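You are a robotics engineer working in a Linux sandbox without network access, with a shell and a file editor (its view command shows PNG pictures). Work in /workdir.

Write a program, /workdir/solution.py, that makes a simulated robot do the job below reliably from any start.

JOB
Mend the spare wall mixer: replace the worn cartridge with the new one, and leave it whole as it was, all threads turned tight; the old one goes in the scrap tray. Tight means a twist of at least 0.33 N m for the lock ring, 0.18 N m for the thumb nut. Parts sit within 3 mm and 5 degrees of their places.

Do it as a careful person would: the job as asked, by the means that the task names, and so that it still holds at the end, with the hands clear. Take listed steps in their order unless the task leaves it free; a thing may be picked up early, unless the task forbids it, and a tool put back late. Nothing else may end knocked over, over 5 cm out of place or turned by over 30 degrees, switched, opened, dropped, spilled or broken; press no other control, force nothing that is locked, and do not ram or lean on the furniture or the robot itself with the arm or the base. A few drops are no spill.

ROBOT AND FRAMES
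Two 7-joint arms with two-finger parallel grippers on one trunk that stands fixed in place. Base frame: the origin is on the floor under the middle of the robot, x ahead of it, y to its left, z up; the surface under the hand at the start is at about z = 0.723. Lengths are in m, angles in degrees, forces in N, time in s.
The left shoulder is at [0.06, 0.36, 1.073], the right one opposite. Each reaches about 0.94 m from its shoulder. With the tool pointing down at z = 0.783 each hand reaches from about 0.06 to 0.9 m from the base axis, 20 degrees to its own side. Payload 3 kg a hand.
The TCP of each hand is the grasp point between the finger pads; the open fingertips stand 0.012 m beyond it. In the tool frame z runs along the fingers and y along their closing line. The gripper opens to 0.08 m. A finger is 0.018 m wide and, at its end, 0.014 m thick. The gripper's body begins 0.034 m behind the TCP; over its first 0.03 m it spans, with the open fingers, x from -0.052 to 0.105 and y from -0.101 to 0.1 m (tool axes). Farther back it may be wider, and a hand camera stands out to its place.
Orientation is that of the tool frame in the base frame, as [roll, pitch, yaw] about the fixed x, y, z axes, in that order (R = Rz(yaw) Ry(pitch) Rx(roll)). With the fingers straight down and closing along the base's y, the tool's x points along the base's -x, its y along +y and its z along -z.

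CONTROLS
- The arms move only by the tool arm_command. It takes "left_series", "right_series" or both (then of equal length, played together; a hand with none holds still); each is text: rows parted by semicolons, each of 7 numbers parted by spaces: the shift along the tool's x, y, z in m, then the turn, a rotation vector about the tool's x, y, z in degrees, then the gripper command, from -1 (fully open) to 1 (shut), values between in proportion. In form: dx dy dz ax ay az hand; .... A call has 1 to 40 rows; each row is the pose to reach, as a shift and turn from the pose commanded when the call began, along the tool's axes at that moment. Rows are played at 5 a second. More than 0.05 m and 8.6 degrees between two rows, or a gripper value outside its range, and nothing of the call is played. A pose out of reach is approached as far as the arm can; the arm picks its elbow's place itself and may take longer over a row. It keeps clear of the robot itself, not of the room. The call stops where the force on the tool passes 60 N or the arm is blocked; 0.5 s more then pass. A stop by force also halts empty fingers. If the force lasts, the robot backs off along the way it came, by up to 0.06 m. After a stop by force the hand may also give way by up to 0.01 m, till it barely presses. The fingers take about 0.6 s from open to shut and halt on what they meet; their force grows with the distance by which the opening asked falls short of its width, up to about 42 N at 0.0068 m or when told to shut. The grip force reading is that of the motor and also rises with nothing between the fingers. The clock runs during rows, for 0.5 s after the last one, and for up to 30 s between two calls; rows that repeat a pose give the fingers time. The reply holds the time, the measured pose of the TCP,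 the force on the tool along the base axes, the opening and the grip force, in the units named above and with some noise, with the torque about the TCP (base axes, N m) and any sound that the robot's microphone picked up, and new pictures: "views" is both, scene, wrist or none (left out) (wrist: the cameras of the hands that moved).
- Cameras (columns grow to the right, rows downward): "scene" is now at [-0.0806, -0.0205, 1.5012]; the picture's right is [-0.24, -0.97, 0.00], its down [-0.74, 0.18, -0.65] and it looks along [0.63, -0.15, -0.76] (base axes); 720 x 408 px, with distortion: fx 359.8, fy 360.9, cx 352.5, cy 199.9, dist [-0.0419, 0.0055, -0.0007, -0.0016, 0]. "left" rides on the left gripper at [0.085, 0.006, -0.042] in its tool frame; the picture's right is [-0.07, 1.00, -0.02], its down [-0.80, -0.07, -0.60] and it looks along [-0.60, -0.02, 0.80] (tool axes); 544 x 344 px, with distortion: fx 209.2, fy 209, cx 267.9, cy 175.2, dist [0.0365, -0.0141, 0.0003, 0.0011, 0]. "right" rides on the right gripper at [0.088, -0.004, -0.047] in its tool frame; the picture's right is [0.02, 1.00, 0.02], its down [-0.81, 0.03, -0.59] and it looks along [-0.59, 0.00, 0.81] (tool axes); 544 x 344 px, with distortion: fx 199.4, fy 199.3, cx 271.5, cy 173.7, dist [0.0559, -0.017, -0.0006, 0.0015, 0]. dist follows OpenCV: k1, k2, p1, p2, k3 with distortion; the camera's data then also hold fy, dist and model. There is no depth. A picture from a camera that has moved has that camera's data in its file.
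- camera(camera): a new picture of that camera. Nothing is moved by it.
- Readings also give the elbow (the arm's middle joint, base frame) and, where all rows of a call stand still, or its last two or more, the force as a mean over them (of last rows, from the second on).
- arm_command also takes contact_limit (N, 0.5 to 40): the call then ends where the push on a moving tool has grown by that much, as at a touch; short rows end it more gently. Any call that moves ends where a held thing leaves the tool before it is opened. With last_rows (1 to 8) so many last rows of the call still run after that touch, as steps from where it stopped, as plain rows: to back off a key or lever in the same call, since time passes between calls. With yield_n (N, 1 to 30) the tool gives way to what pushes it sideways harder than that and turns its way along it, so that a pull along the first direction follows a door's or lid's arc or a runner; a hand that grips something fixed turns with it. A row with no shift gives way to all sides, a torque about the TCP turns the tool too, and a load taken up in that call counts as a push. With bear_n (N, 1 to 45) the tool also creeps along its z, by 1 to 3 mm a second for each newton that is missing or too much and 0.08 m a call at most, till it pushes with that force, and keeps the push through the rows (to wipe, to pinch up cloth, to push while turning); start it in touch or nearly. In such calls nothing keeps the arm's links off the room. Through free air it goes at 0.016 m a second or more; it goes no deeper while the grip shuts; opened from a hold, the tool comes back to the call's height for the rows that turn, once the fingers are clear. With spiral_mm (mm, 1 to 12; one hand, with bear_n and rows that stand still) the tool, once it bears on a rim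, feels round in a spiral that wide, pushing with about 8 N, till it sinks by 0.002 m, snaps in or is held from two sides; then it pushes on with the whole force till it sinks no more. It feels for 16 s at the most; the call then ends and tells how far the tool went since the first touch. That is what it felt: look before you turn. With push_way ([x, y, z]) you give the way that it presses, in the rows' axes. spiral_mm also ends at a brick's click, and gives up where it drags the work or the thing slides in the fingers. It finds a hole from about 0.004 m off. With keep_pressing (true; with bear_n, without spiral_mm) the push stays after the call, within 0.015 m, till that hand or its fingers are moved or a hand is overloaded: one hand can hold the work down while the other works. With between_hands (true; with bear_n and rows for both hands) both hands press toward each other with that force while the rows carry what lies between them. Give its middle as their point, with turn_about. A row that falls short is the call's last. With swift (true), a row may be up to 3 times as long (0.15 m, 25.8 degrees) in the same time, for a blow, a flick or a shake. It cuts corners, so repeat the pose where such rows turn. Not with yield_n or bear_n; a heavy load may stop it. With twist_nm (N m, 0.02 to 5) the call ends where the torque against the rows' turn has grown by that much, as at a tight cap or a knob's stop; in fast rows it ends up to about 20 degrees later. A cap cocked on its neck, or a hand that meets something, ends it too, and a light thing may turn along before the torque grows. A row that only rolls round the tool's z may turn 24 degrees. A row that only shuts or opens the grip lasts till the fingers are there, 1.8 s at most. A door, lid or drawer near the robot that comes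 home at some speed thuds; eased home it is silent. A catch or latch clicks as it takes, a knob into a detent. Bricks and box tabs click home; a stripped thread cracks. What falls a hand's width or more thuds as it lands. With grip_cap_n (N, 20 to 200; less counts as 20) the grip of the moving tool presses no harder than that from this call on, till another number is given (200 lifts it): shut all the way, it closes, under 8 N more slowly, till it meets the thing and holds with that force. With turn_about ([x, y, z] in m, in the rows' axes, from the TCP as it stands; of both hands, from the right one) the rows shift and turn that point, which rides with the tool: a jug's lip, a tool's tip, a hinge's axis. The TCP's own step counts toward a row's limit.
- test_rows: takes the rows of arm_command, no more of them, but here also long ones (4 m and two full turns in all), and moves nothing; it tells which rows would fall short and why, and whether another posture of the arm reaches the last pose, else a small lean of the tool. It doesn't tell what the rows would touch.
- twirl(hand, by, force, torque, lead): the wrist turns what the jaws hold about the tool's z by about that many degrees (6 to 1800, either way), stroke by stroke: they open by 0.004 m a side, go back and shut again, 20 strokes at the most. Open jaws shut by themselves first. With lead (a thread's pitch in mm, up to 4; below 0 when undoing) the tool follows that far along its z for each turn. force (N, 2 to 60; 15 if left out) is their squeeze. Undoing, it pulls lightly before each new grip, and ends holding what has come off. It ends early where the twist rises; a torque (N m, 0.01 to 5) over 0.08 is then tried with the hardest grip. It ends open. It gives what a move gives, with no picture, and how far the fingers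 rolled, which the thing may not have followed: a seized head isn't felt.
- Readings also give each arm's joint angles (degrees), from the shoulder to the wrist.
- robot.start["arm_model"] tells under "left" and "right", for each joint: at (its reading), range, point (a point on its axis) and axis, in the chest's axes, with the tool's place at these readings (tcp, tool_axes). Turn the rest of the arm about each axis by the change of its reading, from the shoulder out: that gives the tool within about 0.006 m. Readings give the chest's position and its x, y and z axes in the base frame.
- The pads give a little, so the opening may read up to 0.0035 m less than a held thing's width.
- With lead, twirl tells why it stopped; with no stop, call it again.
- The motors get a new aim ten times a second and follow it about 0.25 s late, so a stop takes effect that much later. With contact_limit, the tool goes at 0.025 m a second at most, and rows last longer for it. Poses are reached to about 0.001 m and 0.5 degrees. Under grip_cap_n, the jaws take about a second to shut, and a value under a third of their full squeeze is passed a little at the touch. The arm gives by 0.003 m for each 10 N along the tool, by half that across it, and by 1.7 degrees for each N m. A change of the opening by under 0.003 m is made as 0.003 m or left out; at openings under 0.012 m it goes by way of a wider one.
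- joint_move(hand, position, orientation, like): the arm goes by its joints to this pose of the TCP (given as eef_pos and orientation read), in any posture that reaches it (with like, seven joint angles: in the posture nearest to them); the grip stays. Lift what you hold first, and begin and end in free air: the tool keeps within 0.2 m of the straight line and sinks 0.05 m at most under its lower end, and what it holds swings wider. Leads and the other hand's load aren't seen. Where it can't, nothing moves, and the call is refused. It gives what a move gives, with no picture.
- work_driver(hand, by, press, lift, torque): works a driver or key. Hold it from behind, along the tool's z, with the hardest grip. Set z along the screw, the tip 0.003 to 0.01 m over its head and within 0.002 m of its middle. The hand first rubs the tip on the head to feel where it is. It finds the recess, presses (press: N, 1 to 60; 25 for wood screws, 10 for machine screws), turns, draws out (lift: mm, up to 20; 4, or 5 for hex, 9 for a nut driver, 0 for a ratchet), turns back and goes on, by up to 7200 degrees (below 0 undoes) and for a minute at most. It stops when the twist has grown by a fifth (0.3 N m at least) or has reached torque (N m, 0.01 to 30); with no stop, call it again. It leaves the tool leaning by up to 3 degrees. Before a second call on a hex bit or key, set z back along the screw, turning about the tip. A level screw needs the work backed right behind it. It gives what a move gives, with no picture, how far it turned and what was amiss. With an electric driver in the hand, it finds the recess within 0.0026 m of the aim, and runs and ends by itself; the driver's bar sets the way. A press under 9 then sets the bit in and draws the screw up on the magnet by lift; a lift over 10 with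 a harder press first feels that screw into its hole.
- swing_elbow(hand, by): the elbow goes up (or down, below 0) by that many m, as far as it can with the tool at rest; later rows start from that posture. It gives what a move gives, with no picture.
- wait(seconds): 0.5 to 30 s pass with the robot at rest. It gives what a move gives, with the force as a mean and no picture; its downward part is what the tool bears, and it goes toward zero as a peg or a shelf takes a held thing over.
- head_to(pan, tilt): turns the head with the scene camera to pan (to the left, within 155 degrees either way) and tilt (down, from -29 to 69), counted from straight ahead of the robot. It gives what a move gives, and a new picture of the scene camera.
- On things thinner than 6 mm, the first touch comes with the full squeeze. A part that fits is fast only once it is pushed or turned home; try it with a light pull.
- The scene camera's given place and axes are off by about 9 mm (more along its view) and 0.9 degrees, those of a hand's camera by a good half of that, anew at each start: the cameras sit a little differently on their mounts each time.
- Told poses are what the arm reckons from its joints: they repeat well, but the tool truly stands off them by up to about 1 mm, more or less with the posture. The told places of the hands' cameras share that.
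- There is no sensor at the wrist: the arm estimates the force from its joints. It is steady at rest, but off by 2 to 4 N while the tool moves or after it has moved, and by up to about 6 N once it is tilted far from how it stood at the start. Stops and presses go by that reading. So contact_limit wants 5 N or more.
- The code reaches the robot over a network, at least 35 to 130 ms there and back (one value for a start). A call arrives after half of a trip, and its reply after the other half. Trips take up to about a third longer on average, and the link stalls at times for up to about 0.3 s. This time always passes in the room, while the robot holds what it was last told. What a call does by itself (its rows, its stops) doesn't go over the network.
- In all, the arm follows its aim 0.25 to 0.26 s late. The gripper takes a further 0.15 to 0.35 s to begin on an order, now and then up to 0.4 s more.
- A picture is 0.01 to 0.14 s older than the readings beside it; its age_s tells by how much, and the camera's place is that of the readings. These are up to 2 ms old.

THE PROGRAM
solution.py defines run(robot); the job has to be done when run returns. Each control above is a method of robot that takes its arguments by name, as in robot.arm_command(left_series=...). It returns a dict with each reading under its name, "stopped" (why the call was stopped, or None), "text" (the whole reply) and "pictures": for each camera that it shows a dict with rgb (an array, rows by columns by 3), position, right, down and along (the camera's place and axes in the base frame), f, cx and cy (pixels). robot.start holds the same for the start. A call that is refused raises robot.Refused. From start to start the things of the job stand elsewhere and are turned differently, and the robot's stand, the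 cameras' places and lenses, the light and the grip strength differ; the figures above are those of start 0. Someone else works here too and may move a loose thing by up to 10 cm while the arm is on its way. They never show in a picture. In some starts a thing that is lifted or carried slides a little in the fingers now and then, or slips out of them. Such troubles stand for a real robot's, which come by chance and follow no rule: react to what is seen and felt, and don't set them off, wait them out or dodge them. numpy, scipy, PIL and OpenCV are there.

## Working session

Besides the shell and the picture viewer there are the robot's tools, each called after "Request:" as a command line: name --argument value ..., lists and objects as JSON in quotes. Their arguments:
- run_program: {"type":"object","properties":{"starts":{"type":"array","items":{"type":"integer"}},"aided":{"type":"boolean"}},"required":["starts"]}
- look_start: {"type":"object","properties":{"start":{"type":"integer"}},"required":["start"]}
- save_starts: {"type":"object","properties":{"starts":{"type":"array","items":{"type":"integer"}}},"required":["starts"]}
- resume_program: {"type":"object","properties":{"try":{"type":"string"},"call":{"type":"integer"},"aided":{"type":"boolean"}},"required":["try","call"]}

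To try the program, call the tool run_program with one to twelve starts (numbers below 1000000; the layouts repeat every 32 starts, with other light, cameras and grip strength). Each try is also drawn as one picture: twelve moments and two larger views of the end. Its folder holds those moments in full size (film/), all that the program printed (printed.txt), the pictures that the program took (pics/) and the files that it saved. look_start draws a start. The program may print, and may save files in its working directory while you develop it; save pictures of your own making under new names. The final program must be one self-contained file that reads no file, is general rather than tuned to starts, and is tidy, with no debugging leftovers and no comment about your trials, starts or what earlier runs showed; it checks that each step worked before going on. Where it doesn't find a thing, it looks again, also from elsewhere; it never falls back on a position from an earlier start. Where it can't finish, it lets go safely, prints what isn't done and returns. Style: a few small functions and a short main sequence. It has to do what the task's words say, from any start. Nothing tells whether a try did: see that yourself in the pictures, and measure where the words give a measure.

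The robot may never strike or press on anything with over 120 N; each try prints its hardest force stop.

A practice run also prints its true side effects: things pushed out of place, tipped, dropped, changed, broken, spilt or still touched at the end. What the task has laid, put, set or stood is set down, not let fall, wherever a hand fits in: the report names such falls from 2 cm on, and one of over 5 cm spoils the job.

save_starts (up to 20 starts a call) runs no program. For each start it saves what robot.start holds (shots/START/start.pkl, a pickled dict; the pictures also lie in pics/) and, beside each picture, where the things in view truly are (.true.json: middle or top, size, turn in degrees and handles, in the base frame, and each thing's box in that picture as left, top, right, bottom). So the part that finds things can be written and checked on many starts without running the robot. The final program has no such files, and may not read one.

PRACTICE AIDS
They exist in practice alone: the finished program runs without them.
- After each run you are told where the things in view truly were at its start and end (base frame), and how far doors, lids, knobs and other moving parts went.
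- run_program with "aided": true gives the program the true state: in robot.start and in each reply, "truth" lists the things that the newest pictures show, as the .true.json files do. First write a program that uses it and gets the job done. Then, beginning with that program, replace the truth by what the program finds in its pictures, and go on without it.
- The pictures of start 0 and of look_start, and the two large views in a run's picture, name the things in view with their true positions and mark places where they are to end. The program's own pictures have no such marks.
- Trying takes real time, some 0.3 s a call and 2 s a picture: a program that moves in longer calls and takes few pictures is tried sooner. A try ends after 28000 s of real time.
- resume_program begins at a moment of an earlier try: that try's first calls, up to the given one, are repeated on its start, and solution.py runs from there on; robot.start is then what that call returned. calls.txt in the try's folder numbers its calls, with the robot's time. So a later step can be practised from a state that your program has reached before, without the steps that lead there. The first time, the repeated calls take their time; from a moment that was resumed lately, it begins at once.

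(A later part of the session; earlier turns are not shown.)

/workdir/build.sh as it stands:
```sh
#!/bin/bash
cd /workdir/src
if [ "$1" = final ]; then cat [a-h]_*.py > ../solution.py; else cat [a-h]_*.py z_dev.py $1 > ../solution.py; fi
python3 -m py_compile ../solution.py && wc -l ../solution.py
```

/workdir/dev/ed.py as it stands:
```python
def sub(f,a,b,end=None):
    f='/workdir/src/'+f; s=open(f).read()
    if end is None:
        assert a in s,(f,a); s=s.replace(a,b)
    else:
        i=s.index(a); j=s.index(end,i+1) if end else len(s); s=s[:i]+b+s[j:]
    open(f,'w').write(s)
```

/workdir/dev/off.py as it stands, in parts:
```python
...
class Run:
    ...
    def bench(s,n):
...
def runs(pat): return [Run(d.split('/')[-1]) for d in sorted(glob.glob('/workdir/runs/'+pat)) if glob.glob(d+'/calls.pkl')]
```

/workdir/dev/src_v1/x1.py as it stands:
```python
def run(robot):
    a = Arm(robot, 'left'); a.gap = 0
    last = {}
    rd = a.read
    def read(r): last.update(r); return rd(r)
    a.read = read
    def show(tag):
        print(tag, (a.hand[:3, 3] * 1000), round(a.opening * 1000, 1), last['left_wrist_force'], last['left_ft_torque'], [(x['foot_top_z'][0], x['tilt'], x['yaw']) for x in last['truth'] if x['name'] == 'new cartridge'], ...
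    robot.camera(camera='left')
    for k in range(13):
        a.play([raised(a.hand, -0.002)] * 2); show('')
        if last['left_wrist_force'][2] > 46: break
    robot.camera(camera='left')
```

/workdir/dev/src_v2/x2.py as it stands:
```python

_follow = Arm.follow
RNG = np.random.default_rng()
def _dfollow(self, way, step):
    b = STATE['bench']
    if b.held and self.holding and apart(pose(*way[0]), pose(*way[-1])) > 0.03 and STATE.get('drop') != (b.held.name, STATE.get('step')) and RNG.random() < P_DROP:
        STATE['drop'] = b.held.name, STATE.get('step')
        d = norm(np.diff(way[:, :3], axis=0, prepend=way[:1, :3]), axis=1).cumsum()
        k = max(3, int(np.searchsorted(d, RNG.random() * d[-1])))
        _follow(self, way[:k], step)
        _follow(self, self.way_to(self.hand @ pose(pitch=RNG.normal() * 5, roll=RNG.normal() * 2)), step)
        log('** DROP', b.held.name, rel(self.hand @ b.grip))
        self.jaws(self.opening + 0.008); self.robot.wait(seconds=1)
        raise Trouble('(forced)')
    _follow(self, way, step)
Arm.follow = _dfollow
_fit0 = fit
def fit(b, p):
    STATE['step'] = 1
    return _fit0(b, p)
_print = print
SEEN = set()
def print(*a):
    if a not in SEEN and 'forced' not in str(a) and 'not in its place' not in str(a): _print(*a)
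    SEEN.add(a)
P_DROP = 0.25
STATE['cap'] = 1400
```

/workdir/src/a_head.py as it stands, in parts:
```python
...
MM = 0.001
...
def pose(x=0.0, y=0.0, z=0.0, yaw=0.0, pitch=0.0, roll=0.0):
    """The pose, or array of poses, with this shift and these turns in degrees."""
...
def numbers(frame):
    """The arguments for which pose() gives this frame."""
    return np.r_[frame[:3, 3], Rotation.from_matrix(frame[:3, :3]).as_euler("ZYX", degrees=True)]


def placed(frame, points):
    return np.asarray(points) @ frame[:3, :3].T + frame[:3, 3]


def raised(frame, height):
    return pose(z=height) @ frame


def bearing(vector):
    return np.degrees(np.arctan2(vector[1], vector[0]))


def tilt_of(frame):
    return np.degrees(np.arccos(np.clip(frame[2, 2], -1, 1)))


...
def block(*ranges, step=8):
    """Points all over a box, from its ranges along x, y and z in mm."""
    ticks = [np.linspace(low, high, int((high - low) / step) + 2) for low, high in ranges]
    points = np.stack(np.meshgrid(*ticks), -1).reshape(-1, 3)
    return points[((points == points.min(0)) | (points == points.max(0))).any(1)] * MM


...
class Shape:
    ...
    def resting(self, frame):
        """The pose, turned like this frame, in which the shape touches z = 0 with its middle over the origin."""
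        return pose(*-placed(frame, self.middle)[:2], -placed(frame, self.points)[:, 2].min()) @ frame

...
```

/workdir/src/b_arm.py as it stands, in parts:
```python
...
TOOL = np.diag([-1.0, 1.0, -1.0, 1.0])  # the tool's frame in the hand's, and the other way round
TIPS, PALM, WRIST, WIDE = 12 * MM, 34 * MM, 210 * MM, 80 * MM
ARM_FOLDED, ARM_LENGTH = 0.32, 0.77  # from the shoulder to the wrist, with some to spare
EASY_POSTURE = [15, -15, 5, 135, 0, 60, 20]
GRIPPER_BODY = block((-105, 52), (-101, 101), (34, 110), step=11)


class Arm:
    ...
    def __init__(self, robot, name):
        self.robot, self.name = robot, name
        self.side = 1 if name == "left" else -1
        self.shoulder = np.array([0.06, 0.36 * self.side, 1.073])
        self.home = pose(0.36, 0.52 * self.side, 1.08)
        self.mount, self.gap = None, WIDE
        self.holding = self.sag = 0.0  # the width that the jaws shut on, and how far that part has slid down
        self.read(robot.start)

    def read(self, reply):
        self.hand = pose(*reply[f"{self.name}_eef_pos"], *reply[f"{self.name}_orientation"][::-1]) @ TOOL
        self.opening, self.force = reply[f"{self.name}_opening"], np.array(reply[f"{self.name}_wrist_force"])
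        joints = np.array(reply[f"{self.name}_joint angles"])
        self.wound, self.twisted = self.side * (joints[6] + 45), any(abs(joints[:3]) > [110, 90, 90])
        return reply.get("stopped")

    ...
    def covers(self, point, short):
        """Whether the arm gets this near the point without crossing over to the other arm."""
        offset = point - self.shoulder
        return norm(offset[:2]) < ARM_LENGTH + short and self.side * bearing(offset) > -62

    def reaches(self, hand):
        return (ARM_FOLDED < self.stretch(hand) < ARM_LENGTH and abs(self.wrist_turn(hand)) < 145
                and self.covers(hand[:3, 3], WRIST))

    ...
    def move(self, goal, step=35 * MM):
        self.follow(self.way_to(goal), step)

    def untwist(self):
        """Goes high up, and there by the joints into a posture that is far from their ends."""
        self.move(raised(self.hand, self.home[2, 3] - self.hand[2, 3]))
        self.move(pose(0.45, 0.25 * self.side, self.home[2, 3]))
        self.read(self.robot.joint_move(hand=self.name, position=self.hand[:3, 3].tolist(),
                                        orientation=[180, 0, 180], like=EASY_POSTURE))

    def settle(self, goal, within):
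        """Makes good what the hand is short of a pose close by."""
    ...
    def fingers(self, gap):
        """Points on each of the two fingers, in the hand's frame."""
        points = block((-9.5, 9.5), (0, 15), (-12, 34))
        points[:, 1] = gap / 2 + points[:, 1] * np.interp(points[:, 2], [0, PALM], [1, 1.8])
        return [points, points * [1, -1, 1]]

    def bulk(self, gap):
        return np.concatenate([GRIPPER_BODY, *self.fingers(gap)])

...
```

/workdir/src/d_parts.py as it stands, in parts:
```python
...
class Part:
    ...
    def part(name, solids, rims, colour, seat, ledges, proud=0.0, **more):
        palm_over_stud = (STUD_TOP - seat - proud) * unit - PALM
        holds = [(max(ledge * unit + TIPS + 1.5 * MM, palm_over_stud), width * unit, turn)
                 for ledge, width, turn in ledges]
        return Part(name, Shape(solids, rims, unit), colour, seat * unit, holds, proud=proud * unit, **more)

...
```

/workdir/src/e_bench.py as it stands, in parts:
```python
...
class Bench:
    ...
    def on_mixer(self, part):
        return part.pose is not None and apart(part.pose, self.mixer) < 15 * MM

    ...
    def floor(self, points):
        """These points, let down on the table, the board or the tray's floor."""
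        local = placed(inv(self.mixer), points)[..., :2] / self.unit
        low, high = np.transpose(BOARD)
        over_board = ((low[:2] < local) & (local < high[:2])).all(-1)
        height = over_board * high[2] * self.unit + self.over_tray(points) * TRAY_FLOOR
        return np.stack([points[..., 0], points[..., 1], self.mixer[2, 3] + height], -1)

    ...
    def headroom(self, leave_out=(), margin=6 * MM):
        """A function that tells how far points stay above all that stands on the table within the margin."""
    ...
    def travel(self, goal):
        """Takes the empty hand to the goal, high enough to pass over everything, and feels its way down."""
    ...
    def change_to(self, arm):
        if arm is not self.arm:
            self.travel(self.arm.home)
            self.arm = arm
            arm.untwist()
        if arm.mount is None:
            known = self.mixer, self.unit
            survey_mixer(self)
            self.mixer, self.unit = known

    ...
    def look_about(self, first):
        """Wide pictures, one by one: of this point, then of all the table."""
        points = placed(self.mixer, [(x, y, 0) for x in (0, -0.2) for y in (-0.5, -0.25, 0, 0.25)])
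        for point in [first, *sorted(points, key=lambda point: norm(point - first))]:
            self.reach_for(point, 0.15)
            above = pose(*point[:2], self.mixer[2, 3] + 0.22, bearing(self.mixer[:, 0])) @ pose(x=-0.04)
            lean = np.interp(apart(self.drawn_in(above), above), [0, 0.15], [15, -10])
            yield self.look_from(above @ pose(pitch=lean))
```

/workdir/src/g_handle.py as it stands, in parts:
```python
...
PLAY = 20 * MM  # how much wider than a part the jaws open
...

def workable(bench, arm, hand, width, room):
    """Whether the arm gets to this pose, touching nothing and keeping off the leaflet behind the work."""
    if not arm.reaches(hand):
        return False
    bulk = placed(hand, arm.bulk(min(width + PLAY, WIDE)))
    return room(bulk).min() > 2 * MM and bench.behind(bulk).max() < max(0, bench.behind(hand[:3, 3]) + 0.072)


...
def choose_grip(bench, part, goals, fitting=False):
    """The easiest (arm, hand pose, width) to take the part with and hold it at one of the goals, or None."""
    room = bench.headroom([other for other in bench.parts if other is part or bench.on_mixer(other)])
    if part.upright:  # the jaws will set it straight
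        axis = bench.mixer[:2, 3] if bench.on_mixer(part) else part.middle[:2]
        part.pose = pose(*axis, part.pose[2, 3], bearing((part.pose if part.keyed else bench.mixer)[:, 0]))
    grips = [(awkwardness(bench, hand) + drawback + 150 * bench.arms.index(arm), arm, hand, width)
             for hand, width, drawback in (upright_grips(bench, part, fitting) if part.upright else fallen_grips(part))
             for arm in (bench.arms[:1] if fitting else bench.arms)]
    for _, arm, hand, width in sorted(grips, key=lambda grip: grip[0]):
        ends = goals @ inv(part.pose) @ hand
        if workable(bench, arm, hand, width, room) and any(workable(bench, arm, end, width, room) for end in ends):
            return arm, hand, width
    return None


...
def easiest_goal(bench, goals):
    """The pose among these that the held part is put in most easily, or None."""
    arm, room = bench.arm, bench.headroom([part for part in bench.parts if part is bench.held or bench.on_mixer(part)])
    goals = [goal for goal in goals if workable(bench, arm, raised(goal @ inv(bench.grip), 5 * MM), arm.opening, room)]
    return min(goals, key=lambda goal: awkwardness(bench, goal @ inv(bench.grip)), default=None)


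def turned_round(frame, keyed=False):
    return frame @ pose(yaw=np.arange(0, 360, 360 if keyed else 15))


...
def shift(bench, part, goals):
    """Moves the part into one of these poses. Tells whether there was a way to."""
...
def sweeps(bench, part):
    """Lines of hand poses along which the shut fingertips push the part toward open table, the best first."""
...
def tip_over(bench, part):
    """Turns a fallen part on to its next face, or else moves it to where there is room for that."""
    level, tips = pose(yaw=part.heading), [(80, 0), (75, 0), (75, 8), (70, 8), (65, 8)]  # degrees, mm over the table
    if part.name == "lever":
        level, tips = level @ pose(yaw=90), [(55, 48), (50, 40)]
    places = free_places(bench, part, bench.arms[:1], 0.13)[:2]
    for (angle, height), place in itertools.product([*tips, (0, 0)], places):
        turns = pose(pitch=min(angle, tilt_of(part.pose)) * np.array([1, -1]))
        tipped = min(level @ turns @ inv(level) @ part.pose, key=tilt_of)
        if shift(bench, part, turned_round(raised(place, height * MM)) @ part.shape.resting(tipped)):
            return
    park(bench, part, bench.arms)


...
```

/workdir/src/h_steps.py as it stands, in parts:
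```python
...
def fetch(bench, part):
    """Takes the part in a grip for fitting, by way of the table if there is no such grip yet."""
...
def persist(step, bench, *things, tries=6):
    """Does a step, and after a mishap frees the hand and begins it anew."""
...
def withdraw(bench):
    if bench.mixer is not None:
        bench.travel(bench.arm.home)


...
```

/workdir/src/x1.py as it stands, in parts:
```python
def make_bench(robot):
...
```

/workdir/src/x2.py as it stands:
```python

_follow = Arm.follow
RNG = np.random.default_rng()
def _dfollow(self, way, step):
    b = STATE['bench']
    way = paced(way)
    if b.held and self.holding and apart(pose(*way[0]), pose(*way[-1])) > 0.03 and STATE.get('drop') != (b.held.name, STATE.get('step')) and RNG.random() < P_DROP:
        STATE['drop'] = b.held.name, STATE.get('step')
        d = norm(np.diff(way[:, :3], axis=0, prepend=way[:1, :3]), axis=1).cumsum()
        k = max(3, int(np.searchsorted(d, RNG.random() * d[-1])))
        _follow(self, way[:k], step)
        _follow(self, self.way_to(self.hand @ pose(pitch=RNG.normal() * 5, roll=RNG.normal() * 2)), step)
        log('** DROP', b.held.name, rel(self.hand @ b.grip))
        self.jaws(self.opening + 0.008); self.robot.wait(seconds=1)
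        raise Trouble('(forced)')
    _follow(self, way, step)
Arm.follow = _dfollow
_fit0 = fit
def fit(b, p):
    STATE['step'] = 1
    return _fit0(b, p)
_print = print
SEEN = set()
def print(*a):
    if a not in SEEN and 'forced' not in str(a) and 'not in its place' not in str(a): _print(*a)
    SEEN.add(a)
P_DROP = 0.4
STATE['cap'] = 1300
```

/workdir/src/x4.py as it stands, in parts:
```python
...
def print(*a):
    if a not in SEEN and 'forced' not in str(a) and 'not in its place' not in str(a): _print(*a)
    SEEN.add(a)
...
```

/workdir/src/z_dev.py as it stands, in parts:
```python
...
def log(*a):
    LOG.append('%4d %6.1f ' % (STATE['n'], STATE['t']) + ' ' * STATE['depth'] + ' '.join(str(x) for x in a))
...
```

```bash
cd /workdir/dev && ls *.py | tr '\n' ' '; cat > wb.py <<'E'
from off import *
rows=[]
for R in runs('04[1-8]*')+runs('03[0-6]*'):
    for n,c in R.calls.items():
        for h,s in(('left',1),('right',-1)):
            r=c[3]
            if h+'_series' in c[2]:
                H=pose(*r[h+'_eef_pos'],*r[h+'_orientation'][::-1])@TOOL; J=r[h+'_joint angles']
                rows.append((norm(placed(H,[0,0,.59])-[.06,.36*s,1.073]),J[4],J[5],J[3],int(R.name[:3])))
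A=np.array(rows)
for lo,hi in zip([0,.2,.28,.31,.33,.35,.37,.4,.45,.5,.6],[.2,.28,.31,.33,.35,.37,.4,.45,.5,.6,2]):
    m=(A[:,0]>lo)&(A[:,0]<=hi)
    if m.any(): print(lo,hi,m.sum(),'|j5|',np.percentile(abs(A[m,1]),[50,95,100]),'j6',np.percentile(A[m,2],[0,5,50]),'j4',A[m,3].max())
m=(A[:,4]>=41)&(A[:,4]<=43); print(np.percentile(abs(A[m,1]),[99,99.9,100]))
E
python3 wb.py
```

```text
base.py bturn.py cl.py coarse.py cs.py e.py e1.py e2.py e3.py ed.py final_v1.py fp.py jt.py lib0.py mkbench.py mkm.py mkx.py models.py mp.py off.py pic.py sc.py sheet.py slips.py t1.py t2.py t3.py t4.py t5.py t6.py t7.py t8.py t_b1.py t_b2.py t_b3.py t_key.py t_key2.py t_key3.py t_key4.py t_key5.py t_l.py t_m.py t_m2.py t_match.py t_n.py t_n2.py t_p.py t_r.py t_sb.py t_sb2.py t_sb3.py t_t.py t_tr.py t_wide.py tools.py tw.py v0.py v1.py viz.py x_drop.py x_t1.py x_torque.py 0 0.2 84 |j5| [163.3 164.1 164.2] j6 [32.4  36.12 40.6 ] j4 148.4
0.2 0.28 25 |j5| [139.2 157.1 161.8] j6 [11.3 11.3 23.1] j4 149.1
0.28 0.31 28 |j5| [134.5 145.5 147.5] j6 [-33.   -32.9   13.35] j4 163.6
0.31 0.33 20 |j5| [122.   135.87 137.1 ] j6 [-29.7  -27.23   8.6 ] j4 168.3
0.33 0.35 16 |j5| [  6.1 136.4 136.4] j6 [-24.5 -24.2 -22.8] j4 169.5
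0.35 0.37 25 |j5| [ 36.5  119.28 119.3 ] j6 [-23.1  -21.56 -20.4 ] j4 155.4
0.37 0.4 62 |j5| [ 39.5 110.1 114.6] j6 [-26.1  -22.66 -15.1 ] j4 163.7
0.4 0.45 559 |j5| [26.4  65.75 98.9 ] j6 [-14.1 -11.2  -1.1] j4 169.5
0.45 0.5 1755 |j5| [22.1 80.5 99.3] j6 [-5.9  0.8  9.3] j4 171.7
0.5 0.6 6400 |j5| [ 12.1  59.1 101. ] j6 [ 2.   8.7 18.3] j4 170.7
0.6 2 37235 |j5| [  8.4  35.2 109.7] j6 [16.3 25.9 45.2] j4 162.2
[ 46.93  59.73 145.1 ]
```

```bash
cd /workdir/dev && nproc && cat > plan.py <<'E'
from off import *
import re,collections,multiprocessing as mp
def settle_pose(B,part,T):
    best=max(((R[0][2,:3]@T[2,:3]) if part.name=='lever' else -abs(tilt_of(R[0])-tilt_of(T)),k) for k,R in enumerate(part.rests))[1]
    R=part.rests[best][0]; ax=0 if (part.name=='lever' or abs(R[2,2])>.9) else 2
    return pose(*B.floor(placed(T,part.shape.middle)),bearing(T[:,ax])-bearing(R[:,ax]))@R
ACT=[]
def locate(b,p): pass
def pick_up(b,p,arm,hand,w):
    b.arm=arm; arm.opening=w; b.held=p; b.grip=inv(hand)@p.pose; ACT.append('%s%d'%(p.name[0],tilt_of(hand)))
def set_down(b,goal):
    b.held.pose=settle_pose(b,b.held,goal); b.held=None
def rake_out(bench, part):
    room = bench.headroom([part])
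    for hands, arm in itertools.product(sweeps(bench, part), bench.arms):
        if not bench.on_mixer(part) and all(workable(bench, arm, hand, -PLAY, room) for hand in hands):
            part.pose=settle_pose(bench,part,pose(*(hands[-1]-hands[0])[:3,3]*.9)@part.pose); ACT.append('rake'); return True
    return False
RS=runs('04[12]_*')
def one(seed):
    rng=np.random.default_rng(seed); R=RS[seed%len(RS)]; ACT.clear()
    name=['new cartridge','lock ring','cover sleeve','lever','thumb nut'][seed%5]
    n=int([l for l in open(R.dir+'/log.txt') if l.strip().endswith('fit '+name)][0].split()[0])
    B=R.bench(n+1); part=[p for p in B.parts if p.name==name][0]
    if any(p.pose is None for p in B.parts): return None
    room=B.headroom([part],3*MM)
    while True:
        rests=part.rests[rng.integers(1,len(part.rests))]
        T=B.mixer@pose(rng.uniform(-.3,.03),rng.uniform(-.33,.33),0,rng.uniform(0,360))@rests[0]
        if T[0,3]>.38 and room(placed(T,part.shape.points)*[1,1,0]+[0,0,B.mixer[2,3]]).min()>-MM: break
    part.pose=T
    try: fetch(B,part); ok='ok'
    except Trouble as e: ok=str(e)
    return seed,name,ok,len(ACT),' '.join(ACT),(numbers(inv(B.mixer)@T)*[1e3,1e3,1e3,1,1,1]).round(),(numbers(inv(B.mixer)@part.pose)*[1e3,1e3,1e3,1,1,1]).round()
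if __name__=='__main__':
    with mp.Pool() as P: out=[o for o in P.map(one,range(int(sys.argv[1])),1) if o]
    for name in set(o[1] for o in out):
        g=[o for o in out if o[1]==name]; print(name,len(g),'failed',sum(o[2]!='ok' for o in g),'steps %.1f'%np.mean([o[3] for o in g if o[2]=='ok']))
    for o in [o for o in out if o[2]!='ok'][:14]: print(o[0],o[1],o[2][:12],*o[4:])
E
export OMP_NUM_THREADS=1; time timeout 550 python3 plan.py 240
```

```text
2multiprocessing.pool.RemoteTraceback: 
"""
Traceback (most recent call last):
  File "/workdir/dev/plan.py", line 32, in one
    try: fetch(B,part); ok='ok'
         ~~~~~^^^^^^^^
  File "<string>", line 1193, in fetch
  File "<string>", line 876, in locate
  File "<string>", line 844, in measure
  File "<string>", line 644, in look_around
  File "<string>", line 635, in look_from
  File "<string>", line 572, in travel
  File "<string>", line 221, in move
  File "<string>", line 217, in follow
  File "<string>", line 204, in play
AttributeError: type object 'FakeRobot' has no attribute 'arm_command'
"""

The above exception was the direct cause of the following exception:

Traceback (most recent call last):
  File "/workdir/dev/plan.py", line 36, in <module>
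    with mp.Pool() as P: out=[o for o in P.map(one,range(int(sys.argv[1])),1) if o]
                                         ~~~~~^^^^^^^^^^^^^^^^^^^^^^^^^^^^^^^
AttributeError: type object 'FakeRobot' has no attribute 'arm_command'

real	0m12.010s
user	0m18.620s
sys	0m0.905s
```

```bash
cd /workdir/dev && sed -i "1s/.*/exec(open('off.py').read())/" plan.py && export OMP_NUM_THREADS=1; time timeout 550 python3 plan.py 240
```

```text
lever 48 failed 0 steps 2.5
cover sleeve 48 failed 0 steps 2.8
thumb nut 48 failed 2 steps 2.9
lock ring 48 failed 0 steps 2.9
new cartridge 48 failed 0 steps 2.5
34 thumb nut there is no  rake [  -7. -163.   12. -126.   90.    0.] [  38. -163.   12. -126.   90.    0.]
229 thumb nut no grip on t t0 t45 t0 t0 t0 t0 t0 t0 t0 t0 [   2. -326.   18.  -71.    0.  180.] [-69. 280.  12.   1.  90.   0.]
multiprocessing/pool.py:48: UserWarning: Gimbal lock detected. Setting third angle to zero since it is not possible to uniquely determine all angles.
  return list(map(*args))
multiprocessing/pool.py:48: UserWarning: Gimbal lock detected. Setting third angle to zero since it is not possible to uniquely determine all angles.
  return list(map(*args))

real	2m12.115s
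user	4m14.142s
sys	0m1.051s
```

```bash
cd /workdir/dev && cat > e.py <<'E'
from ed import sub
sub('b_arm.py', '''EASY_POSTURE =''', '''ELBOW_BACK, UPPER_ARM = 0.59, 0.37  # the elbow's place on the hand's z with the wrist bent right back; the room it needs
EASY_POSTURE =''')
sub('b_arm.py', '''GRIPPER_BODY = block((-105, 52), (-101, 101), (34, 110), step=11)''',
 '''GRIPPER_BODY = block((-105, 52), (-101, 101), (34, 110), step=11)
WRIST_BODY = block((-50, 50), (-50, 50), (110, 250), step=11)''')
sub('b_arm.py', '[GRIPPER_BODY, *self.fingers(gap)]', '[GRIPPER_BODY, WRIST_BODY, *self.fingers(gap)]')
sub('b_arm.py', '''any(abs(joints[:3]) > [110, 90, 90])''', '''any(abs(joints[:5]) > [110, 90, 90, 180, 110])''')
sub('b_arm.py', '''                and self.covers(hand[:3, 3], WRIST))''', '''                and norm(placed(hand, [0, 0, ELBOW_BACK]) - self.shoulder) > UPPER_ARM
                and self.covers(hand[:3, 3], WRIST))''')
sub('b_arm.py', '''        self.move(raised(self.hand, self.home[2, 3] - self.hand[2, 3]))
''', '''        station = [0.45, 0.25 * self.side, HIGH_UP]
        self.move(raised(self.hand, HIGH_UP - self.hand[2, 3]))
        self.move(pose(*station))
        self.read(self.robot.joint_move(hand=self.name, position=station, orientation=[180, 0, 180], like=EASY_POSTURE))

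''', end='    def settle')
sub('b_arm.py', 'pose(0.36, 0.52 * self.side, 1.08)', 'pose(0.36, 0.52 * self.side, HIGH_UP)')
sub('b_arm.py', 'EASY_POSTURE = [15, -15, 5, 135, 0, 60, 20]', 'HIGH_UP, EASY_POSTURE = 1.08, [15, -15, 5, 135, 0, 60, 20]')
sub('e_bench.py', '''            self.travel(self.arm.home)
            self.arm = arm
''', '''            self.arm.untwist()
            self.arm.settle(self.arm.home, 10 * MM)
            self.arm = arm
''')
sub('e_bench.py', '(-0.5, -0.25, 0, 0.25)', '(-0.5, -0.25, 0, 0.25, 0.5)')
sub('g_handle.py', '''        if shift(bench, part, turned_round(raised(place, height * MM)) @ part.shape.resting(tipped)):
''', '''        headings = pose(yaw=np.arange(0, 360, 15) if angle else np.arange(60, 121, 15))
        if shift(bench, part, raised(place, height * MM) @ headings @ part.shape.resting(tipped)):
''')
sub('g_handle.py', 'or else moves it to where there is room for that.', 'or else lays it another way round where there is room for that.')
E
python3 e.py; export OMP_NUM_THREADS=1; time timeout 570 python3 plan.py 400 2>/dev/null
```

```text
lever 80 failed 0 steps 2.6
cover sleeve 80 failed 0 steps 2.8
new cartridge 80 failed 0 steps 2.7
lock ring 80 failed 0 steps 2.8
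thumb nut 80 failed 2 steps 3.0
34 thumb nut there is no  rake [  -7. -163.   12. -126.   90.    0.] [  38. -163.   12. -126.   90.    0.]
364 thumb nut there is no   [ -73. -324.   19. -116.    0.  180.] [ -73. -324.   19. -116.    0.  180.]
real	3m39.285s
user	7m0.768s
sys	0m2.019s
```

```bash
cd /workdir && cat dev/mkx.py; cut -c1-200 src/x1.py | head -30
```

```text
# mkx.py RUN N bodyfile -> src/x1.py : bench state as it was after call N
import pickle,sys,numpy as np
run,n=sys.argv[1],int(sys.argv[2])
C={c[0]:c for c in pickle.load(open(f'/workdir/runs/{run}/calls.pkl','rb'))}
def armof(c): return c[2].get('hand') or c[2].get('camera') or ('left' if 'left_series' in c[2] else 'right' if 'right_series' in c[2] else None)
b=C[n+1][4]; mounts={}
for k in sorted(C):
    if armof(C[k]) and C[k][4]['mount'] is not None: mounts[armof(C[k])]=C[k][4]['mount'].tolist()
L=lambda a: None if a is None else a.tolist()
open('/workdir/src/x1.py','w').write(f'''
def make_bench(robot):
    A = lambda a: None if a is None else np.array(a)
    bench = Bench(robot); bench.mixer, bench.unit, bench.tray, bench.grip = A({L(b['mixer'])}), {float(b['unit'])}, A({L(b['tray'])}), A({L(b['grip'])})
    bench.arms.sort(key=lambda arm: norm(bench.mixer[:3, 3] - arm.shoulder))
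    for arm in bench.arms:
        arm.mount = A({mounts}.get(arm.name)); arm.gap = arm.opening
        if arm.name == {armof(C[n+1])!r}: bench.arm = arm
    bench.parts = make_parts(bench.unit)
    for p in bench.parts:
        p.pose = A({ {k:L(v) for k,v in b['poses'].items()} }[p.name]); p.trace = placed(bench.mixer, [-0.1, 0, 0])
        if p.name == {b['held']!r}: bench.held, bench.arm.gap, bench.arm.holding = p, 0, bench.arm.opening
    return bench
'''+open(sys.argv[3]).read())

def make_bench(robot):
    A = lambda a: None if a is None else np.array(a)
    bench = Bench(robot); bench.mixer, bench.unit, bench.tray, bench.grip = A([[0.9686222346692168, 0.2485376561095175, 0.0, 0.728819157015167], [-0.2485376561095175, 0.9686222346692168, -0.0, -0.0306
    bench.arms.sort(key=lambda arm: norm(bench.mixer[:3, 3] - arm.shoulder))
    for arm in bench.arms:
        arm.mount = A({'right': [0.0029016151597688576, 0.0009620391278538469, -0.005527555863319773, 0.006474468451733143, -0.003762376295978764, 0.008962623601979058]}.get(arm.name)); arm.gap = arm.
        if arm.name == 'right': bench.arm = arm
    bench.parts = make_parts(bench.unit)
    for p in bench.parts:
        p.pose = A({'thumb nut': [[1.0, 0.0, 0.0, 0.5553674244847471], [0.0, 1.0, 0.0, 0.09745210356261241], [0.0, 0.0, 1.0, 0.7174234414894909], [0.0, 0.0, 0.0, 1.0]], 'lever': [[0.9851439729692968, 
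        if p.name == None: bench.held, bench.arm.gap, bench.arm.holding = p, 0, bench.arm.opening
    return bench
def right(bench, part):
    for _ in range(7):
        locate(bench, part)
        if part.upright: return
        tip_over(bench, part)
def _run(robot):
    bench = make_bench(robot)
    persist(right, bench, bench.parts[1])
```

```bash
cd /workdir && cat > dev/body_nut.py <<'E'
def _run(robot):
    bench = make_bench(robot); nut = bench.parts[0]
    nut.trace = np.array([0.45, 0.2, 0.72])
    persist(fit, bench, nut); print('fitted'); withdraw(bench)
E
cat > dev/body_ring.py <<'E'
def _run(robot):
    bench = make_bench(robot); p = bench.parts[3]
    p.trace = np.array([0.56, 0.1, 0.73])
    persist(fit, bench, p); print('fitted'); withdraw(bench)
E
cat > dev/body_find.py <<'E'
def _run(robot):
    bench = make_bench(robot); p = bench.parts[0]
    persist(take_off, bench, p, tries=2); persist(fit, bench, p); print('fitted'); withdraw(bench)
E
python3 dev/mkx.py 048_start153 741 dev/body_nut.py && ./build.sh x1.py; grep "DROP\|take_off thumb" runs/048_start150/log.txt | head -4
```

```text
1474 ../solution.py
  68   96.7 take_off thumb nut
 115  303.6    ** DROP thumb nut [-10.8  10.7 154.6  -0.1   3.3  -4.3]
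 123  314.6 take_off thumb nut
 448  908.1 take_off thumb nut
```

Request:
resume_program --try "048_start153" --call 741 --aided true

```text
start 153: the program ran to its end; ended at 1661 s after 72 calls; force stops 0; side effects: none; picture: runs/049_start153/film.png
truly, at the start (base frame, m): new cartridge middle [0.626, -0.218, 0.747], turned -156.0 degrees; cover sleeve middle [0.651, -0.023, 0.795], turned -101.0 degrees; mixer lever middle [0.618, -0.016, 0.822], turned -101.0 degrees; thumb nut middle [0.651, -0.023, 0.841], turned 99.0 degrees; scrap top [0.499, -0.191, 0.715], turned -177.0 degrees; scrap tray middle [0.499, -0.191, 0.724], turned -177.0 degrees; leaflet middle [0.906, -0.191, 0.848], turned -103.0 degrees
truly, at the end (base frame, m): new cartridge middle [0.649, -0.022, 0.806], turned -100.0 degrees; cover sleeve middle [0.651, -0.023, 0.795], turned -101.0 degrees; mixer lever middle [0.619, -0.016, 0.822], turned -101.0 degrees; thumb nut middle [0.651, -0.023, 0.84], turned -8.0 degrees; worn cartridge middle [0.497, -0.192, 0.751], turned -103.0 degrees; scrap top [0.499, -0.191, 0.715], turned -177.0 degrees
fitted
calls 72 time 1660.9 cpu 5
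```

```bash
cd /workdir && python3 dev/mkx.py 048_start151 710 dev/body_ring.py && ./build.sh x1.py
```

```text
1474 ../solution.py
```

Request:
resume_program --try "048_start151" --call 710 --aided true

```text
start 151: the program ran to its end; ended at 1870 s after 211 calls; force stops 1, the hardest at 66 N; side effects: none; picture: runs/050_start151/film.png
truly, at the start (base frame, m): new cartridge middle [0.791, -0.183, 0.756], turned -166.0 degrees; cover sleeve middle [0.734, 0.081, 0.806], turned -95.0 degrees; mixer lever middle [0.7, 0.084, 0.832], turned -95.0 degrees; thumb nut middle [0.734, 0.081, 0.853], turned 16.0 degrees; scrap top [0.621, -0.107, 0.723], turned 98.0 degrees; scrap tray middle [0.621, -0.107, 0.732], turned 98.0 degrees
truly, at the end (base frame, m): new cartridge middle [0.733, 0.081, 0.817], turned -95.0 degrees; cover sleeve middle [0.543, 0.178, 0.735], turned -95.0 degrees; mixer lever middle [0.68, 0.307, 0.729], turned -95.0 degrees; lock ring middle [0.734, 0.081, 0.805], turned 38.0 degrees; thumb nut middle [0.571, -0.004, 0.73], turned 83.0 degrees; worn cartridge middle [0.62, -0.108, 0.736], turned 86.0 degrees; scrap top [0.622, -0.108, 0.723], turned 98.0 degrees
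Setback: the fingers met something beside the lock ring.
Setback: the part slipped out of the fingers.
Setback: the part slipped out of the fingers.
fitted
calls 211 time 1869.7 cpu 38
```

```bash
cd /workdir && cp dev/final_v1.py solution.py; W=175 dev/lg 050_start151 0 190 | grep -v "choose_grip -> None\|FIT\|{12}\|measure -> False\|!! tip_over\|!! fit\|fit lock\|joint_move\|tip_over lock" | head -70; grep -h "passed its limit" runs/048_start151/log.txt | sed 's/  */ /g' | cut -c1-200
```

```text
 9 1395.0 measure -> MEASURED lock ring [-169.9 -6.7 25.5 -174.7 0. 180. ] tilt 180 (4s)
 9 1395.0 choose_grip -> left [-169.9 -6.7 17.9 5.3 45. 0. ] w 41.5 
 14 1407.8 . {10} z 23.5 open 62.0 F [-3.2, -0.1, -0.5] 
 14 1407.8 !! grasp the fingers met something beside the lock ring
 16 1409.9 . {6} z 22.3 open 72.0 F [-2.1, 0.2, 0.4] 
 27 1428.2 measure -> MEASURED lock ring [-169.7 -6.7 25.2 -174.7 0. 180. ] tilt 180 (4s)
 27 1428.2 choose_grip -> left [-169.7 -6.7 17.6 5.3 45. 0. ] w 41.5 
 32 1441.3 . {10} z 22.2 open 61.0 F [-1.3, 0.1, -0.7] 
 36 1445.5 grasp -> opening 42.3 
 36 1445.5 set_down [-249.1 309.1 34.9 135. 75. 180. ]
 37 1449.5 . {} z 43.6 open 32.3 F [-1.7, -1.3, 0.4] the held thing left the tool; 
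 37 1449.5 !! set_down the part slipped out of the fingers
 39 1451.9 . {6} z 41.5 open 42.0 F [0.3, -1.0, 0.8] 
 50 1470.3 measure -> MEASURED lock ring [-116.6 78.7 26.8 -172.3 3.5 178.5] tilt 176 TRUE@50 [-115.7 79.6 -0.3] yaw -12 tilt 180 (4s)
 50 1470.3 choose_grip -> left [-115.9 79.1 17.9 1.1 0. 0. ] w 42.5 
 56 1482.1 . {10} z 17.6 open 63.0 F [0.3, -0.2, 1.3] 
 59 1485.5 grasp -> opening 43.0 
 59 1485.5 set_down [-240.1 299.1 27.9 -117.6 3.5 178.5]
 62 1495.1 . {6} z 17.9 open 43.0 F [-1.6, -0.5, 0.9] TOUCH
 64 1497.3 . {6} z 15.4 open 53.0 F [2.0, 1.2, 1.8] 
 75 1514.8 measure -> MEASURED lock ring [-239.7 298.9 27.2 -76.5 3.2 -179.5] tilt 177 TRUE@62 [-240.6 300.1 -0.3] yaw 42 tilt 180 (4s)
 75 1514.8 choose_grip -> left [-239.7 299.6 18.5 -85.7 -25. 0. ] w 41.6 
 80 1528.7 . {10} z 18.3 open 61.7 F [-0.9, -0.8, -1.0] 
 84 1533.0 grasp -> opening 42.8 
 84 1533.0 set_down [-227. 299.8 25.7 37.4 75.2 -142.6]
 86 1540.6 . {6} z 24.0 open 42.8 F [-0.4, 0.1, -0.1] TOUCH
 88 1542.8 . {6} z 21.4 open 52.7 F [-0.8, 1.5, 0.8] 
 99 1561.7 measure -> MEASURED lock ring [-219.7 297.2 22.5 -179.8 90. 0. ] tilt 90 TRUE@99 [-233.2 296.7 -8.3] yaw 179 tilt 90 (4s)
 99 1561.7 choose_grip -> left [-232.2 297.2 22.5 0.2 -15. 0. ] w 41.5 
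 106 1574.8 . {10} z 22.1 open 61.0 F [-0.8, 0.4, 2.8] 
 110 1579.0 grasp -> opening 42.0 
 110 1579.0 set_down [-235.5 299.6 15.1 174.9 20. 0. ]
 112 1584.5 . {6} z 21.4 open 42.0 F [-1.9, 0.1, -1.5] 
 114 1586.7 . {6} z 19.2 open 52.0 F [-1.9, -0.4, -1.2] 
 125 1605.1 measure -> MEASURED lock ring [-232. 304.4 -0.5 5.3 0. 0. ] tilt 0 TRUE@125 [-231.9 303.9 -0.3] yaw -127 tilt 0 (4s)
 125 1605.1 choose_grip -> left [-232. 304.4 23.4 -0. 0. 0. ] w 41.8 
 130 1615.1 . {10} z 23.4 open 61.7 F [-0.8, 0.4, 1.7] 
 134 1619.3 grasp -> opening 42.0 
 134 1619.3 insert lock ring
 136 1628.1 ** SLID lock ring [-15.1 2. -50.5 4. 0. ] open 26.0
 136 1628.1 . {} z 73.7 open 26.0 F [-1.5, 0.2, -2.2] the held thing left the tool; 
 136 1628.1 !! insert the part slipped out of the fingers
 138 1630.5 . {6} z 71.7 open 36.0 F [-0.8, 0.0, 0.2] 
 151 1652.4 measure -> MEASURED lock ring [-95.1 15.4 -0.2 5.3 0. 0. ] tilt 0 TRUE@151 [-95.7 15.2 -0.3] yaw -123 tilt 0 (4s)
 151 1652.4 choose_grip -> left [-95.1 15.4 23.8 -0. 0. 0. ] w 41.8 
 156 1662.6 . {10} z 23.8 open 62.0 F [-1.3, -0.7, 0.1] 
 160 1666.7 grasp -> opening 41.5 
 160 1666.7 insert lock ring
 162 1671.5 fit_mixer -> True [734.95, 81.02, 719.15, -5.28] s 1.011 mount [1.5 -0.7 -8.6 1.3 5. 2.6] 
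 166 1681.3 . {7} z 105.1 open 41.5 F [-0.3, -0.8, -0.5] 
 167 1683.3 . {7} z 103.9 open 41.5 F [0.2, -1.0, 0.4] TOUCH
 169 1686.6 . {6} z 101.1 open 51.5 F [-0.6, -0.3, -0.1] TOUCH
 171 1688.4 push 101.1 -3,1,6 | 101.2 2,-1,-1
 175 1710.3 . twirl {'force': 40, 'by': 240, 'lead': 1.5, 'torque': 0.41250000000000003} z 100.7 open 63.5 F [-0.5, -1.1, 1.5] 240.0 
 179 1734.4 . twirl {'force': 40, 'by': 240, 'lead': 1.5, 'torque': 0.41250000000000003} z 102.3 open 63.3 F [0.4, 0.7, -1.8] 240.0 
 181 1756.6 . twirl {'force': 40, 'by': 240, 'lead': 1.5, 'torque': 0.41250000000000003} z 102.2 open 63.3 F [-0.9, 0.5, 0.4] 240.0 
 185 1780.6 . twirl {'force': 40, 'by': 240, 'lead': 1.5, 'torque': 0.41250000000000003} z 102.3 open 63.3 F [-0.7, 0.3, -1.5] 240.0 
 189 1803.9 . twirl {'force': 40, 'by': 240, 'lead': 1.5, 'torque': 0.41250000000000003} z 101.8 open 62.2 F [0.2, -0.6, -0.2] 184.0 the twist at the wrist rose to the torque 
 622 1233.6 . arm_command {} z 116.2 open 7.7 F [-2.6, 0.0, 2.7] stopped in row 1 (left hand): the force on the tool passed its limit at 66 N (the readings are from after the stop); the commanded pose
```

```bash
cd /workdir/dev && cat > e.py <<'E'
from ed import sub
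sub('g_handle.py', '''def workable(''', '''def room_to_handle(bench, part):
    """The headroom without the part and, unless it has fallen over, without those that it is stacked with."""
    return bench.headroom([other for other in bench.parts if other is part or (part.upright and bench.on_mixer(other))])


def workable(''')
sub('g_handle.py', '''    room = bench.headroom([other for other in bench.parts if other is part or bench.on_mixer(other)])''', '''    room = room_to_handle(bench, part)''')
sub('g_handle.py', '''bench.arm, bench.headroom([part for part in bench.parts if part is bench.held or bench.on_mixer(part)])''', '''bench.arm, room_to_handle(bench, bench.held)''')
E
python3 e.py; export OMP_NUM_THREADS=1; timeout 570 python3 plan.py 240 2>/dev/null; cd ..; python3 dev/mkx.py 048_start150 123 dev/body_find.py && ./build.sh x1.py
```

```text
cover sleeve 48 failed 0 steps 2.8
lever 48 failed 0 steps 2.5
thumb nut 48 failed 2 steps 3.1
new cartridge 48 failed 0 steps 2.6
lock ring 48 failed 0 steps 2.9
34 thumb nut there is no  rake [  -7. -163.   12. -126.   90.    0.] [  38. -163.   12. -126.   90.    0.]
99 thumb nut there is no   [-114.    8.   19.  170.    0.  180.] [-114.    8.   19.  170.    0.  180.]
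1478 ../solution.py
```

Request:
resume_program --try "048_start150" --call 123 --aided true

```text
start 150: the program ran to its end; ended at 1076 s after 361 calls; force stops 0; side effects: none; picture: runs/051_start150/film.png
truly, at the start (base frame, m): new cartridge middle [0.787, -0.174, 0.752], turned 101.0 degrees; cover sleeve middle [0.743, 0.025, 0.803], turned -99.0 degrees; mixer lever middle [0.708, 0.03, 0.832], turned -99.0 degrees; thumb nut middle [0.743, 0.025, 0.851], turned -99.0 degrees; scrap top [0.702, -0.318, 0.718], turned -108.0 degrees; scrap tray middle [0.702, -0.318, 0.728], turned -108.0 degrees
truly, at the end (base frame, m): new cartridge middle [0.787, -0.174, 0.752], turned 101.0 degrees; cover sleeve middle [0.743, 0.025, 0.803], turned -99.0 degrees; mixer lever middle [0.708, 0.031, 0.832], turned -100.0 degrees; thumb nut middle [0.743, 0.025, 0.851], turned -147.0 degrees; scrap top [0.702, -0.318, 0.718], turned -108.0 degrees
fitted
calls 361 time 1075.5 cpu 31
```

```bash
cd /workdir && sed -i 's/^P_DROP = .*/P_DROP = 0.3/' src/x2.py && ./build.sh x2.py
```

```text
1490 ../solution.py
```

Request:
run_program --starts '[155,156,158,159,160,161]' --aided true

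```text
start 155: the program ran to its end; ended at 2663 s after 1159 calls; force stops 0; side effects: none; picture: runs/052_start155/film.png
truly, at the start (base frame, m): new cartridge middle [0.588, 0.01, 0.757], turned -158.0 degrees; cover sleeve middle [0.71, 0.145, 0.813], turned -96.0 degrees; mixer lever middle [0.672, 0.149, 0.843], turned -96.0 degrees; thumb nut middle [0.71, 0.145, 0.866], turned 107.0 degrees; scrap top [0.743, -0.103, 0.72], turned 169.0 degrees; scrap tray middle [0.743, -0.103, 0.729], turned 169.0 degrees
truly, at the end (base frame, m): cover sleeve middle [0.71, 0.144, 0.813], turned -99.0 degrees; mixer lever middle [0.673, 0.149, 0.844], turned -97.0 degrees; thumb nut middle [0.71, 0.145, 0.865], turned 95.0 degrees; worn cartridge middle [0.736, -0.102, 0.761], turned -102.0 degrees; scrap top [0.743, -0.103, 0.72], turned 169.0 degrees
Setback: the jaws did not close on the lock ring.
Setback: the left arm falls short.
Setback: the part slipped out of the fingers.
The mixer is mended, and the worn cartridge is in the scrap tray.
calls 1159 time 2663.0 cpu 401

start 156: the program ran to its end; ended at 1822 s after 827 calls; force stops 0; side effects: none; picture: runs/052_start156/film.png
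truly, at the start (base frame, m): new cartridge middle [0.774, -0.18, 0.749], turned 163.0 degrees; cover sleeve middle [0.696, 0.009, 0.8], turned -96.0 degrees; mixer lever middle [0.661, 0.012, 0.827], turned -96.0 degrees; thumb nut middle [0.696, 0.009, 0.849], turned 1.0 degrees; scrap top [0.651, -0.323, 0.715], turned -99.0 degrees; scrap tray middle [0.651, -0.323, 0.725], turned -99.0 degrees
truly, at the end (base frame, m): cover sleeve middle [0.697, 0.009, 0.8], turned -96.0 degrees; mixer lever middle [0.662, 0.011, 0.828], turned -95.0 degrees; thumb nut middle [0.696, 0.009, 0.848], turned 35.0 degrees; worn cartridge middle [0.642, -0.321, 0.753], turned -99.0 degrees; scrap top [0.651, -0.323, 0.715], turned -99.0 degrees
The mixer is mended, and the worn cartridge is in the scrap tray.
calls 827 time 1822.1 cpu 99

start 158: the program ran to its end; ended at 1762 s after 797 calls; force stops 0; side effects: none; picture: runs/052_start158/film.png
truly, at the start (base frame, m): new cartridge middle [0.583, 0.063, 0.764], turned 33.0 degrees; cover sleeve middle [0.719, 0.262, 0.816], turned -77.0 degrees; mixer lever middle [0.685, 0.254, 0.843], turned -77.0 degrees; thumb nut middle [0.719, 0.262, 0.865], turned -69.0 degrees; scrap top [0.805, -0.004, 0.73], turned 56.0 degrees; scrap tray middle [0.805, -0.004, 0.74], turned 56.0 degrees
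truly, at the end (base frame, m): cover sleeve middle [0.72, 0.261, 0.816], turned 111.0 degrees; mixer lever middle [0.685, 0.253, 0.845], turned -76.0 degrees; thumb nut middle [0.719, 0.262, 0.864], turned 145.0 degrees; worn cartridge middle [0.803, -0.002, 0.768], turned -94.0 degrees; scrap top [0.805, -0.004, 0.73], turned 56.0 degrees
The mixer is mended, and the worn cartridge is in the scrap tray.
calls 797 time 1762.2 cpu 203

start 159: the program ran to its end; ended at 1647 s after 768 calls; force stops 0; side effects: none; picture: runs/052_start159/film.png
truly, at the start (base frame, m): new cartridge middle [0.747, -0.013, 0.756], turned -103.0 degrees; cover sleeve middle [0.662, 0.155, 0.807], turned -93.0 degrees; mixer lever middle [0.626, 0.157, 0.833], turned -93.0 degrees; thumb nut middle [0.662, 0.155, 0.855], turned 36.0 degrees; scrap top [0.634, -0.156, 0.722], turned -75.0 degrees; scrap tray middle [0.634, -0.156, 0.732], turned -75.0 degrees
truly, at the end (base frame, m): cover sleeve middle [0.662, 0.156, 0.807], turned -93.0 degrees; mixer lever middle [0.627, 0.156, 0.834], turned -92.0 degrees; thumb nut middle [0.662, 0.155, 0.853], turned -74.0 degrees; worn cartridge middle [0.633, -0.154, 0.734], turned -82.0 degrees; scrap top [0.634, -0.157, 0.722], turned -75.0 degrees
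The mixer is mended, and the worn cartridge is in the scrap tray.
calls 768 time 1647.1 cpu 101

start 160: the program ran to its end; ended at 2467 s after 1302 calls; force stops 0; side effects: the hand isn't clear of mx nut; picture: runs/052_start160/film.png
truly, at the start (base frame, m): new cartridge middle [0.553, -0.01, 0.76], turned -176.0 degrees; cover sleeve middle [0.647, 0.049, 0.81], turned -96.0 degrees; mixer lever middle [0.612, 0.053, 0.837], turned -96.0 degrees; thumb nut middle [0.647, 0.049, 0.857], turned 34.0 degrees; scrap top [0.615, -0.297, 0.727], turned -96.0 degrees; scrap tray middle [0.615, -0.297, 0.737], turned -96.0 degrees
truly, at the end (base frame, m): new cartridge middle [0.645, 0.049, 0.822], turned -94.0 degrees; cover sleeve middle [0.647, 0.05, 0.81], turned -125.0 degrees; mixer lever middle [0.612, 0.051, 0.836], turned -94.0 degrees; thumb nut middle [0.631, 0.269, 0.732], turned 39.0 degrees; worn cartridge middle [0.61, -0.293, 0.739], turned 89.0 degrees; scrap top [0.615, -0.297, 0.727], turned -96.0 degrees; leaflet middle [0.955, 0.09, 0.849], turned -110.0 degrees
Setback: the part slipped out of the fingers.
Setback: the hand met something on its way down.
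                                  ^^^^^^^^^^^^^^^^^^^^^^^^^^^^^^^^^^^^
RuntimeError: too many calls

calls 1302 time 2466.8 cpu 197

start 161: the program ran to its end; ended at 1951 s after 937 calls; force stops 0; side effects: none; picture: runs/052_start161/film.png
truly, at the start (base frame, m): new cartridge middle [0.764, -0.144, 0.767], turned -176.0 degrees; cover sleeve middle [0.711, 0.023, 0.823], turned -102.0 degrees; mixer lever middle [0.674, 0.031, 0.852], turned -102.0 degrees; thumb nut middle [0.711, 0.023, 0.876], turned 26.0 degrees; scrap top [0.588, -0.141, 0.73], turned 125.0 degrees; scrap tray middle [0.588, -0.141, 0.74], turned 125.0 degrees
truly, at the end (base frame, m): cover sleeve middle [0.711, 0.023, 0.823], turned -101.0 degrees; mixer lever middle [0.674, 0.03, 0.854], turned -101.0 degrees; thumb nut middle [0.711, 0.023, 0.874], turned 169.0 degrees; worn cartridge middle [0.586, -0.14, 0.771], turned -100.0 degrees; scrap top [0.588, -0.141, 0.73], turned 125.0 degrees
Setback: the part slipped out of the fingers.
The mixer is mended, and the worn cartridge is in the scrap tray.
calls 937 time 1951.2 cpu 125
```

```bash
cd /workdir && cp dev/final_v1.py solution.py; f() { n=$(grep "$2" runs/$1/log.txt | head -1 | awk '{print $1}'); echo "== $1 $n"; W=165 dev/lg $1 $((n-$3)) $((n+$4)) | grep -v "choose_grip -> None\|FIT\|{6}\|!! fit\|joint_move\|!! park\|clear_around"; }; f 052_start155 "did not close" 9 16;  f 052_start155 "falls short" 9 2; f 052_start160 "on its way down" 22 25; grep -c "DROP" runs/052_start160/log.txt; grep "DROP\| search" runs/052_start160/log.txt | sed 's/  */ /g' | cut -c1-90
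```

```text
== 052_start155 174
 168 414.7 measure -> MEASURED lock ring [-0.3 0.4 81.9 -0. 0.8 0.4] tilt 1 TRUE@168 [-0.4 0.1 82.2] yaw -0 tilt 0 
 168 414.7 park lock ring
 168 414.7 choose_grip -> left [0. -0. 119.6 -0. 0. 0. ] w 47.1 
 172 420.5 . {10} z 120.6 open 67.1 F [-1.1, -0.8, -0.6] 
 174 422.9 !! grasp the jaws did not close on the lock ring
 174 422.9 !! take_off the jaws did not close on the lock ring
 180 430.9 take_off lock ring
 187 443.3 measure -> MEASURED lock ring [-0.4 -0.5 82. -0. 0.9 -0.7] tilt 1 TRUE@187 [-0.4 0.1 82.2] yaw -0 tilt 0 
 187 443.3 park lock ring
 187 443.3 choose_grip -> left [0. -0. 119.6 -0. 0. 0. ] w 47.1 
== 052_start155 201
 195 453.5 grasp -> opening 46.2 
 196 455.0 . {10} z 119.5 open 46.2 F [-1.0, -0.7, -0.5] TOUCH
 198 474.5 . twirl {'force': 40, 'by': -360, 'torque': 0.9} z 124.6 open 17.4 F [0.1, 0.8, -0.1] -41.0 the grip shut on nothing
 201 478.0 !! take_off the left arm falls short
== 052_start160 530
 510 1032.0 spot_tray -> [610.3 -296.7 724. -4.9] true [[0.615, -0.297, 0.737], -96.0] 
 517 1044.0 measure -> MEASURED worn cartridge [-54.6 -254.2 11.9 4.1 90. 0. ] tilt 90 TRUE@517 [-19.1 -250.4 -6. ] yaw -176 tilt 90 
 517 1044.0 park worn cartridge
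 517 1044.0 rake_out worn cartridge
 526 1064.1 . {12} z 70.0 open 80.0 F [1.1, -1.1, 1.1] 
 530 1069.5 . {12} z 26.0 open 0.0 F [0.6, -0.5, 1.7] TOUCH
 530 1069.5 !! rake_out the hand met something on its way down
 530 1069.5 !! scrap the hand met something on its way down
 536 1076.4 scrap worn cartridge
 545 1094.0 spot_tray -> [610.2 -296.6 724. -5. ] true [[0.615, -0.297, 0.737], -96.0] 
 547 1098.0 . {12} z 97.5 open 79.8 F [-0.5, -0.8, -0.2] 
 554 1108.0 measure -> MEASURED worn cartridge [-58.8 -251.9 12.4 1. 90. 0. ] tilt 90 TRUE@554 [-23.1 -249.8 -7. ] yaw -179 tilt 90 (5s)
 554 1108.0 park worn cartridge
 554 1108.0 rake_out worn cartridge
6
 29 36.9 search new cartridge
 198 507.8 ** DROP lock ring [-19.7 -0.6 149.9 -0.1 -5.2 -1.6]
 223 545.5 search lock ring
 269 619.0 ** DROP worn cartridge [ -82.7 -191.7 44.7 -22.4 -0.6 1.3]
 286 642.6 search worn cartridge
 366 794.9 ** DROP new cartridge [-83.7 -67.6 11.3 -80.3 0.3 3.6]
 816 1567.2 ** DROP lock ring [-155.3 -11.4 9.8 0.2 8.2 -0.8]
 894 1699.8 search new cartridge
 958 1810.4 ** DROP new cartridge [-203.5 -171. 15.5 27. 4.8 4.1]
1118 2131.2 ** DROP cover sleeve [-74.3 -1.8 66.2 -0.1 1. -2.7]
1136 2157.8 search cover sleeve
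```

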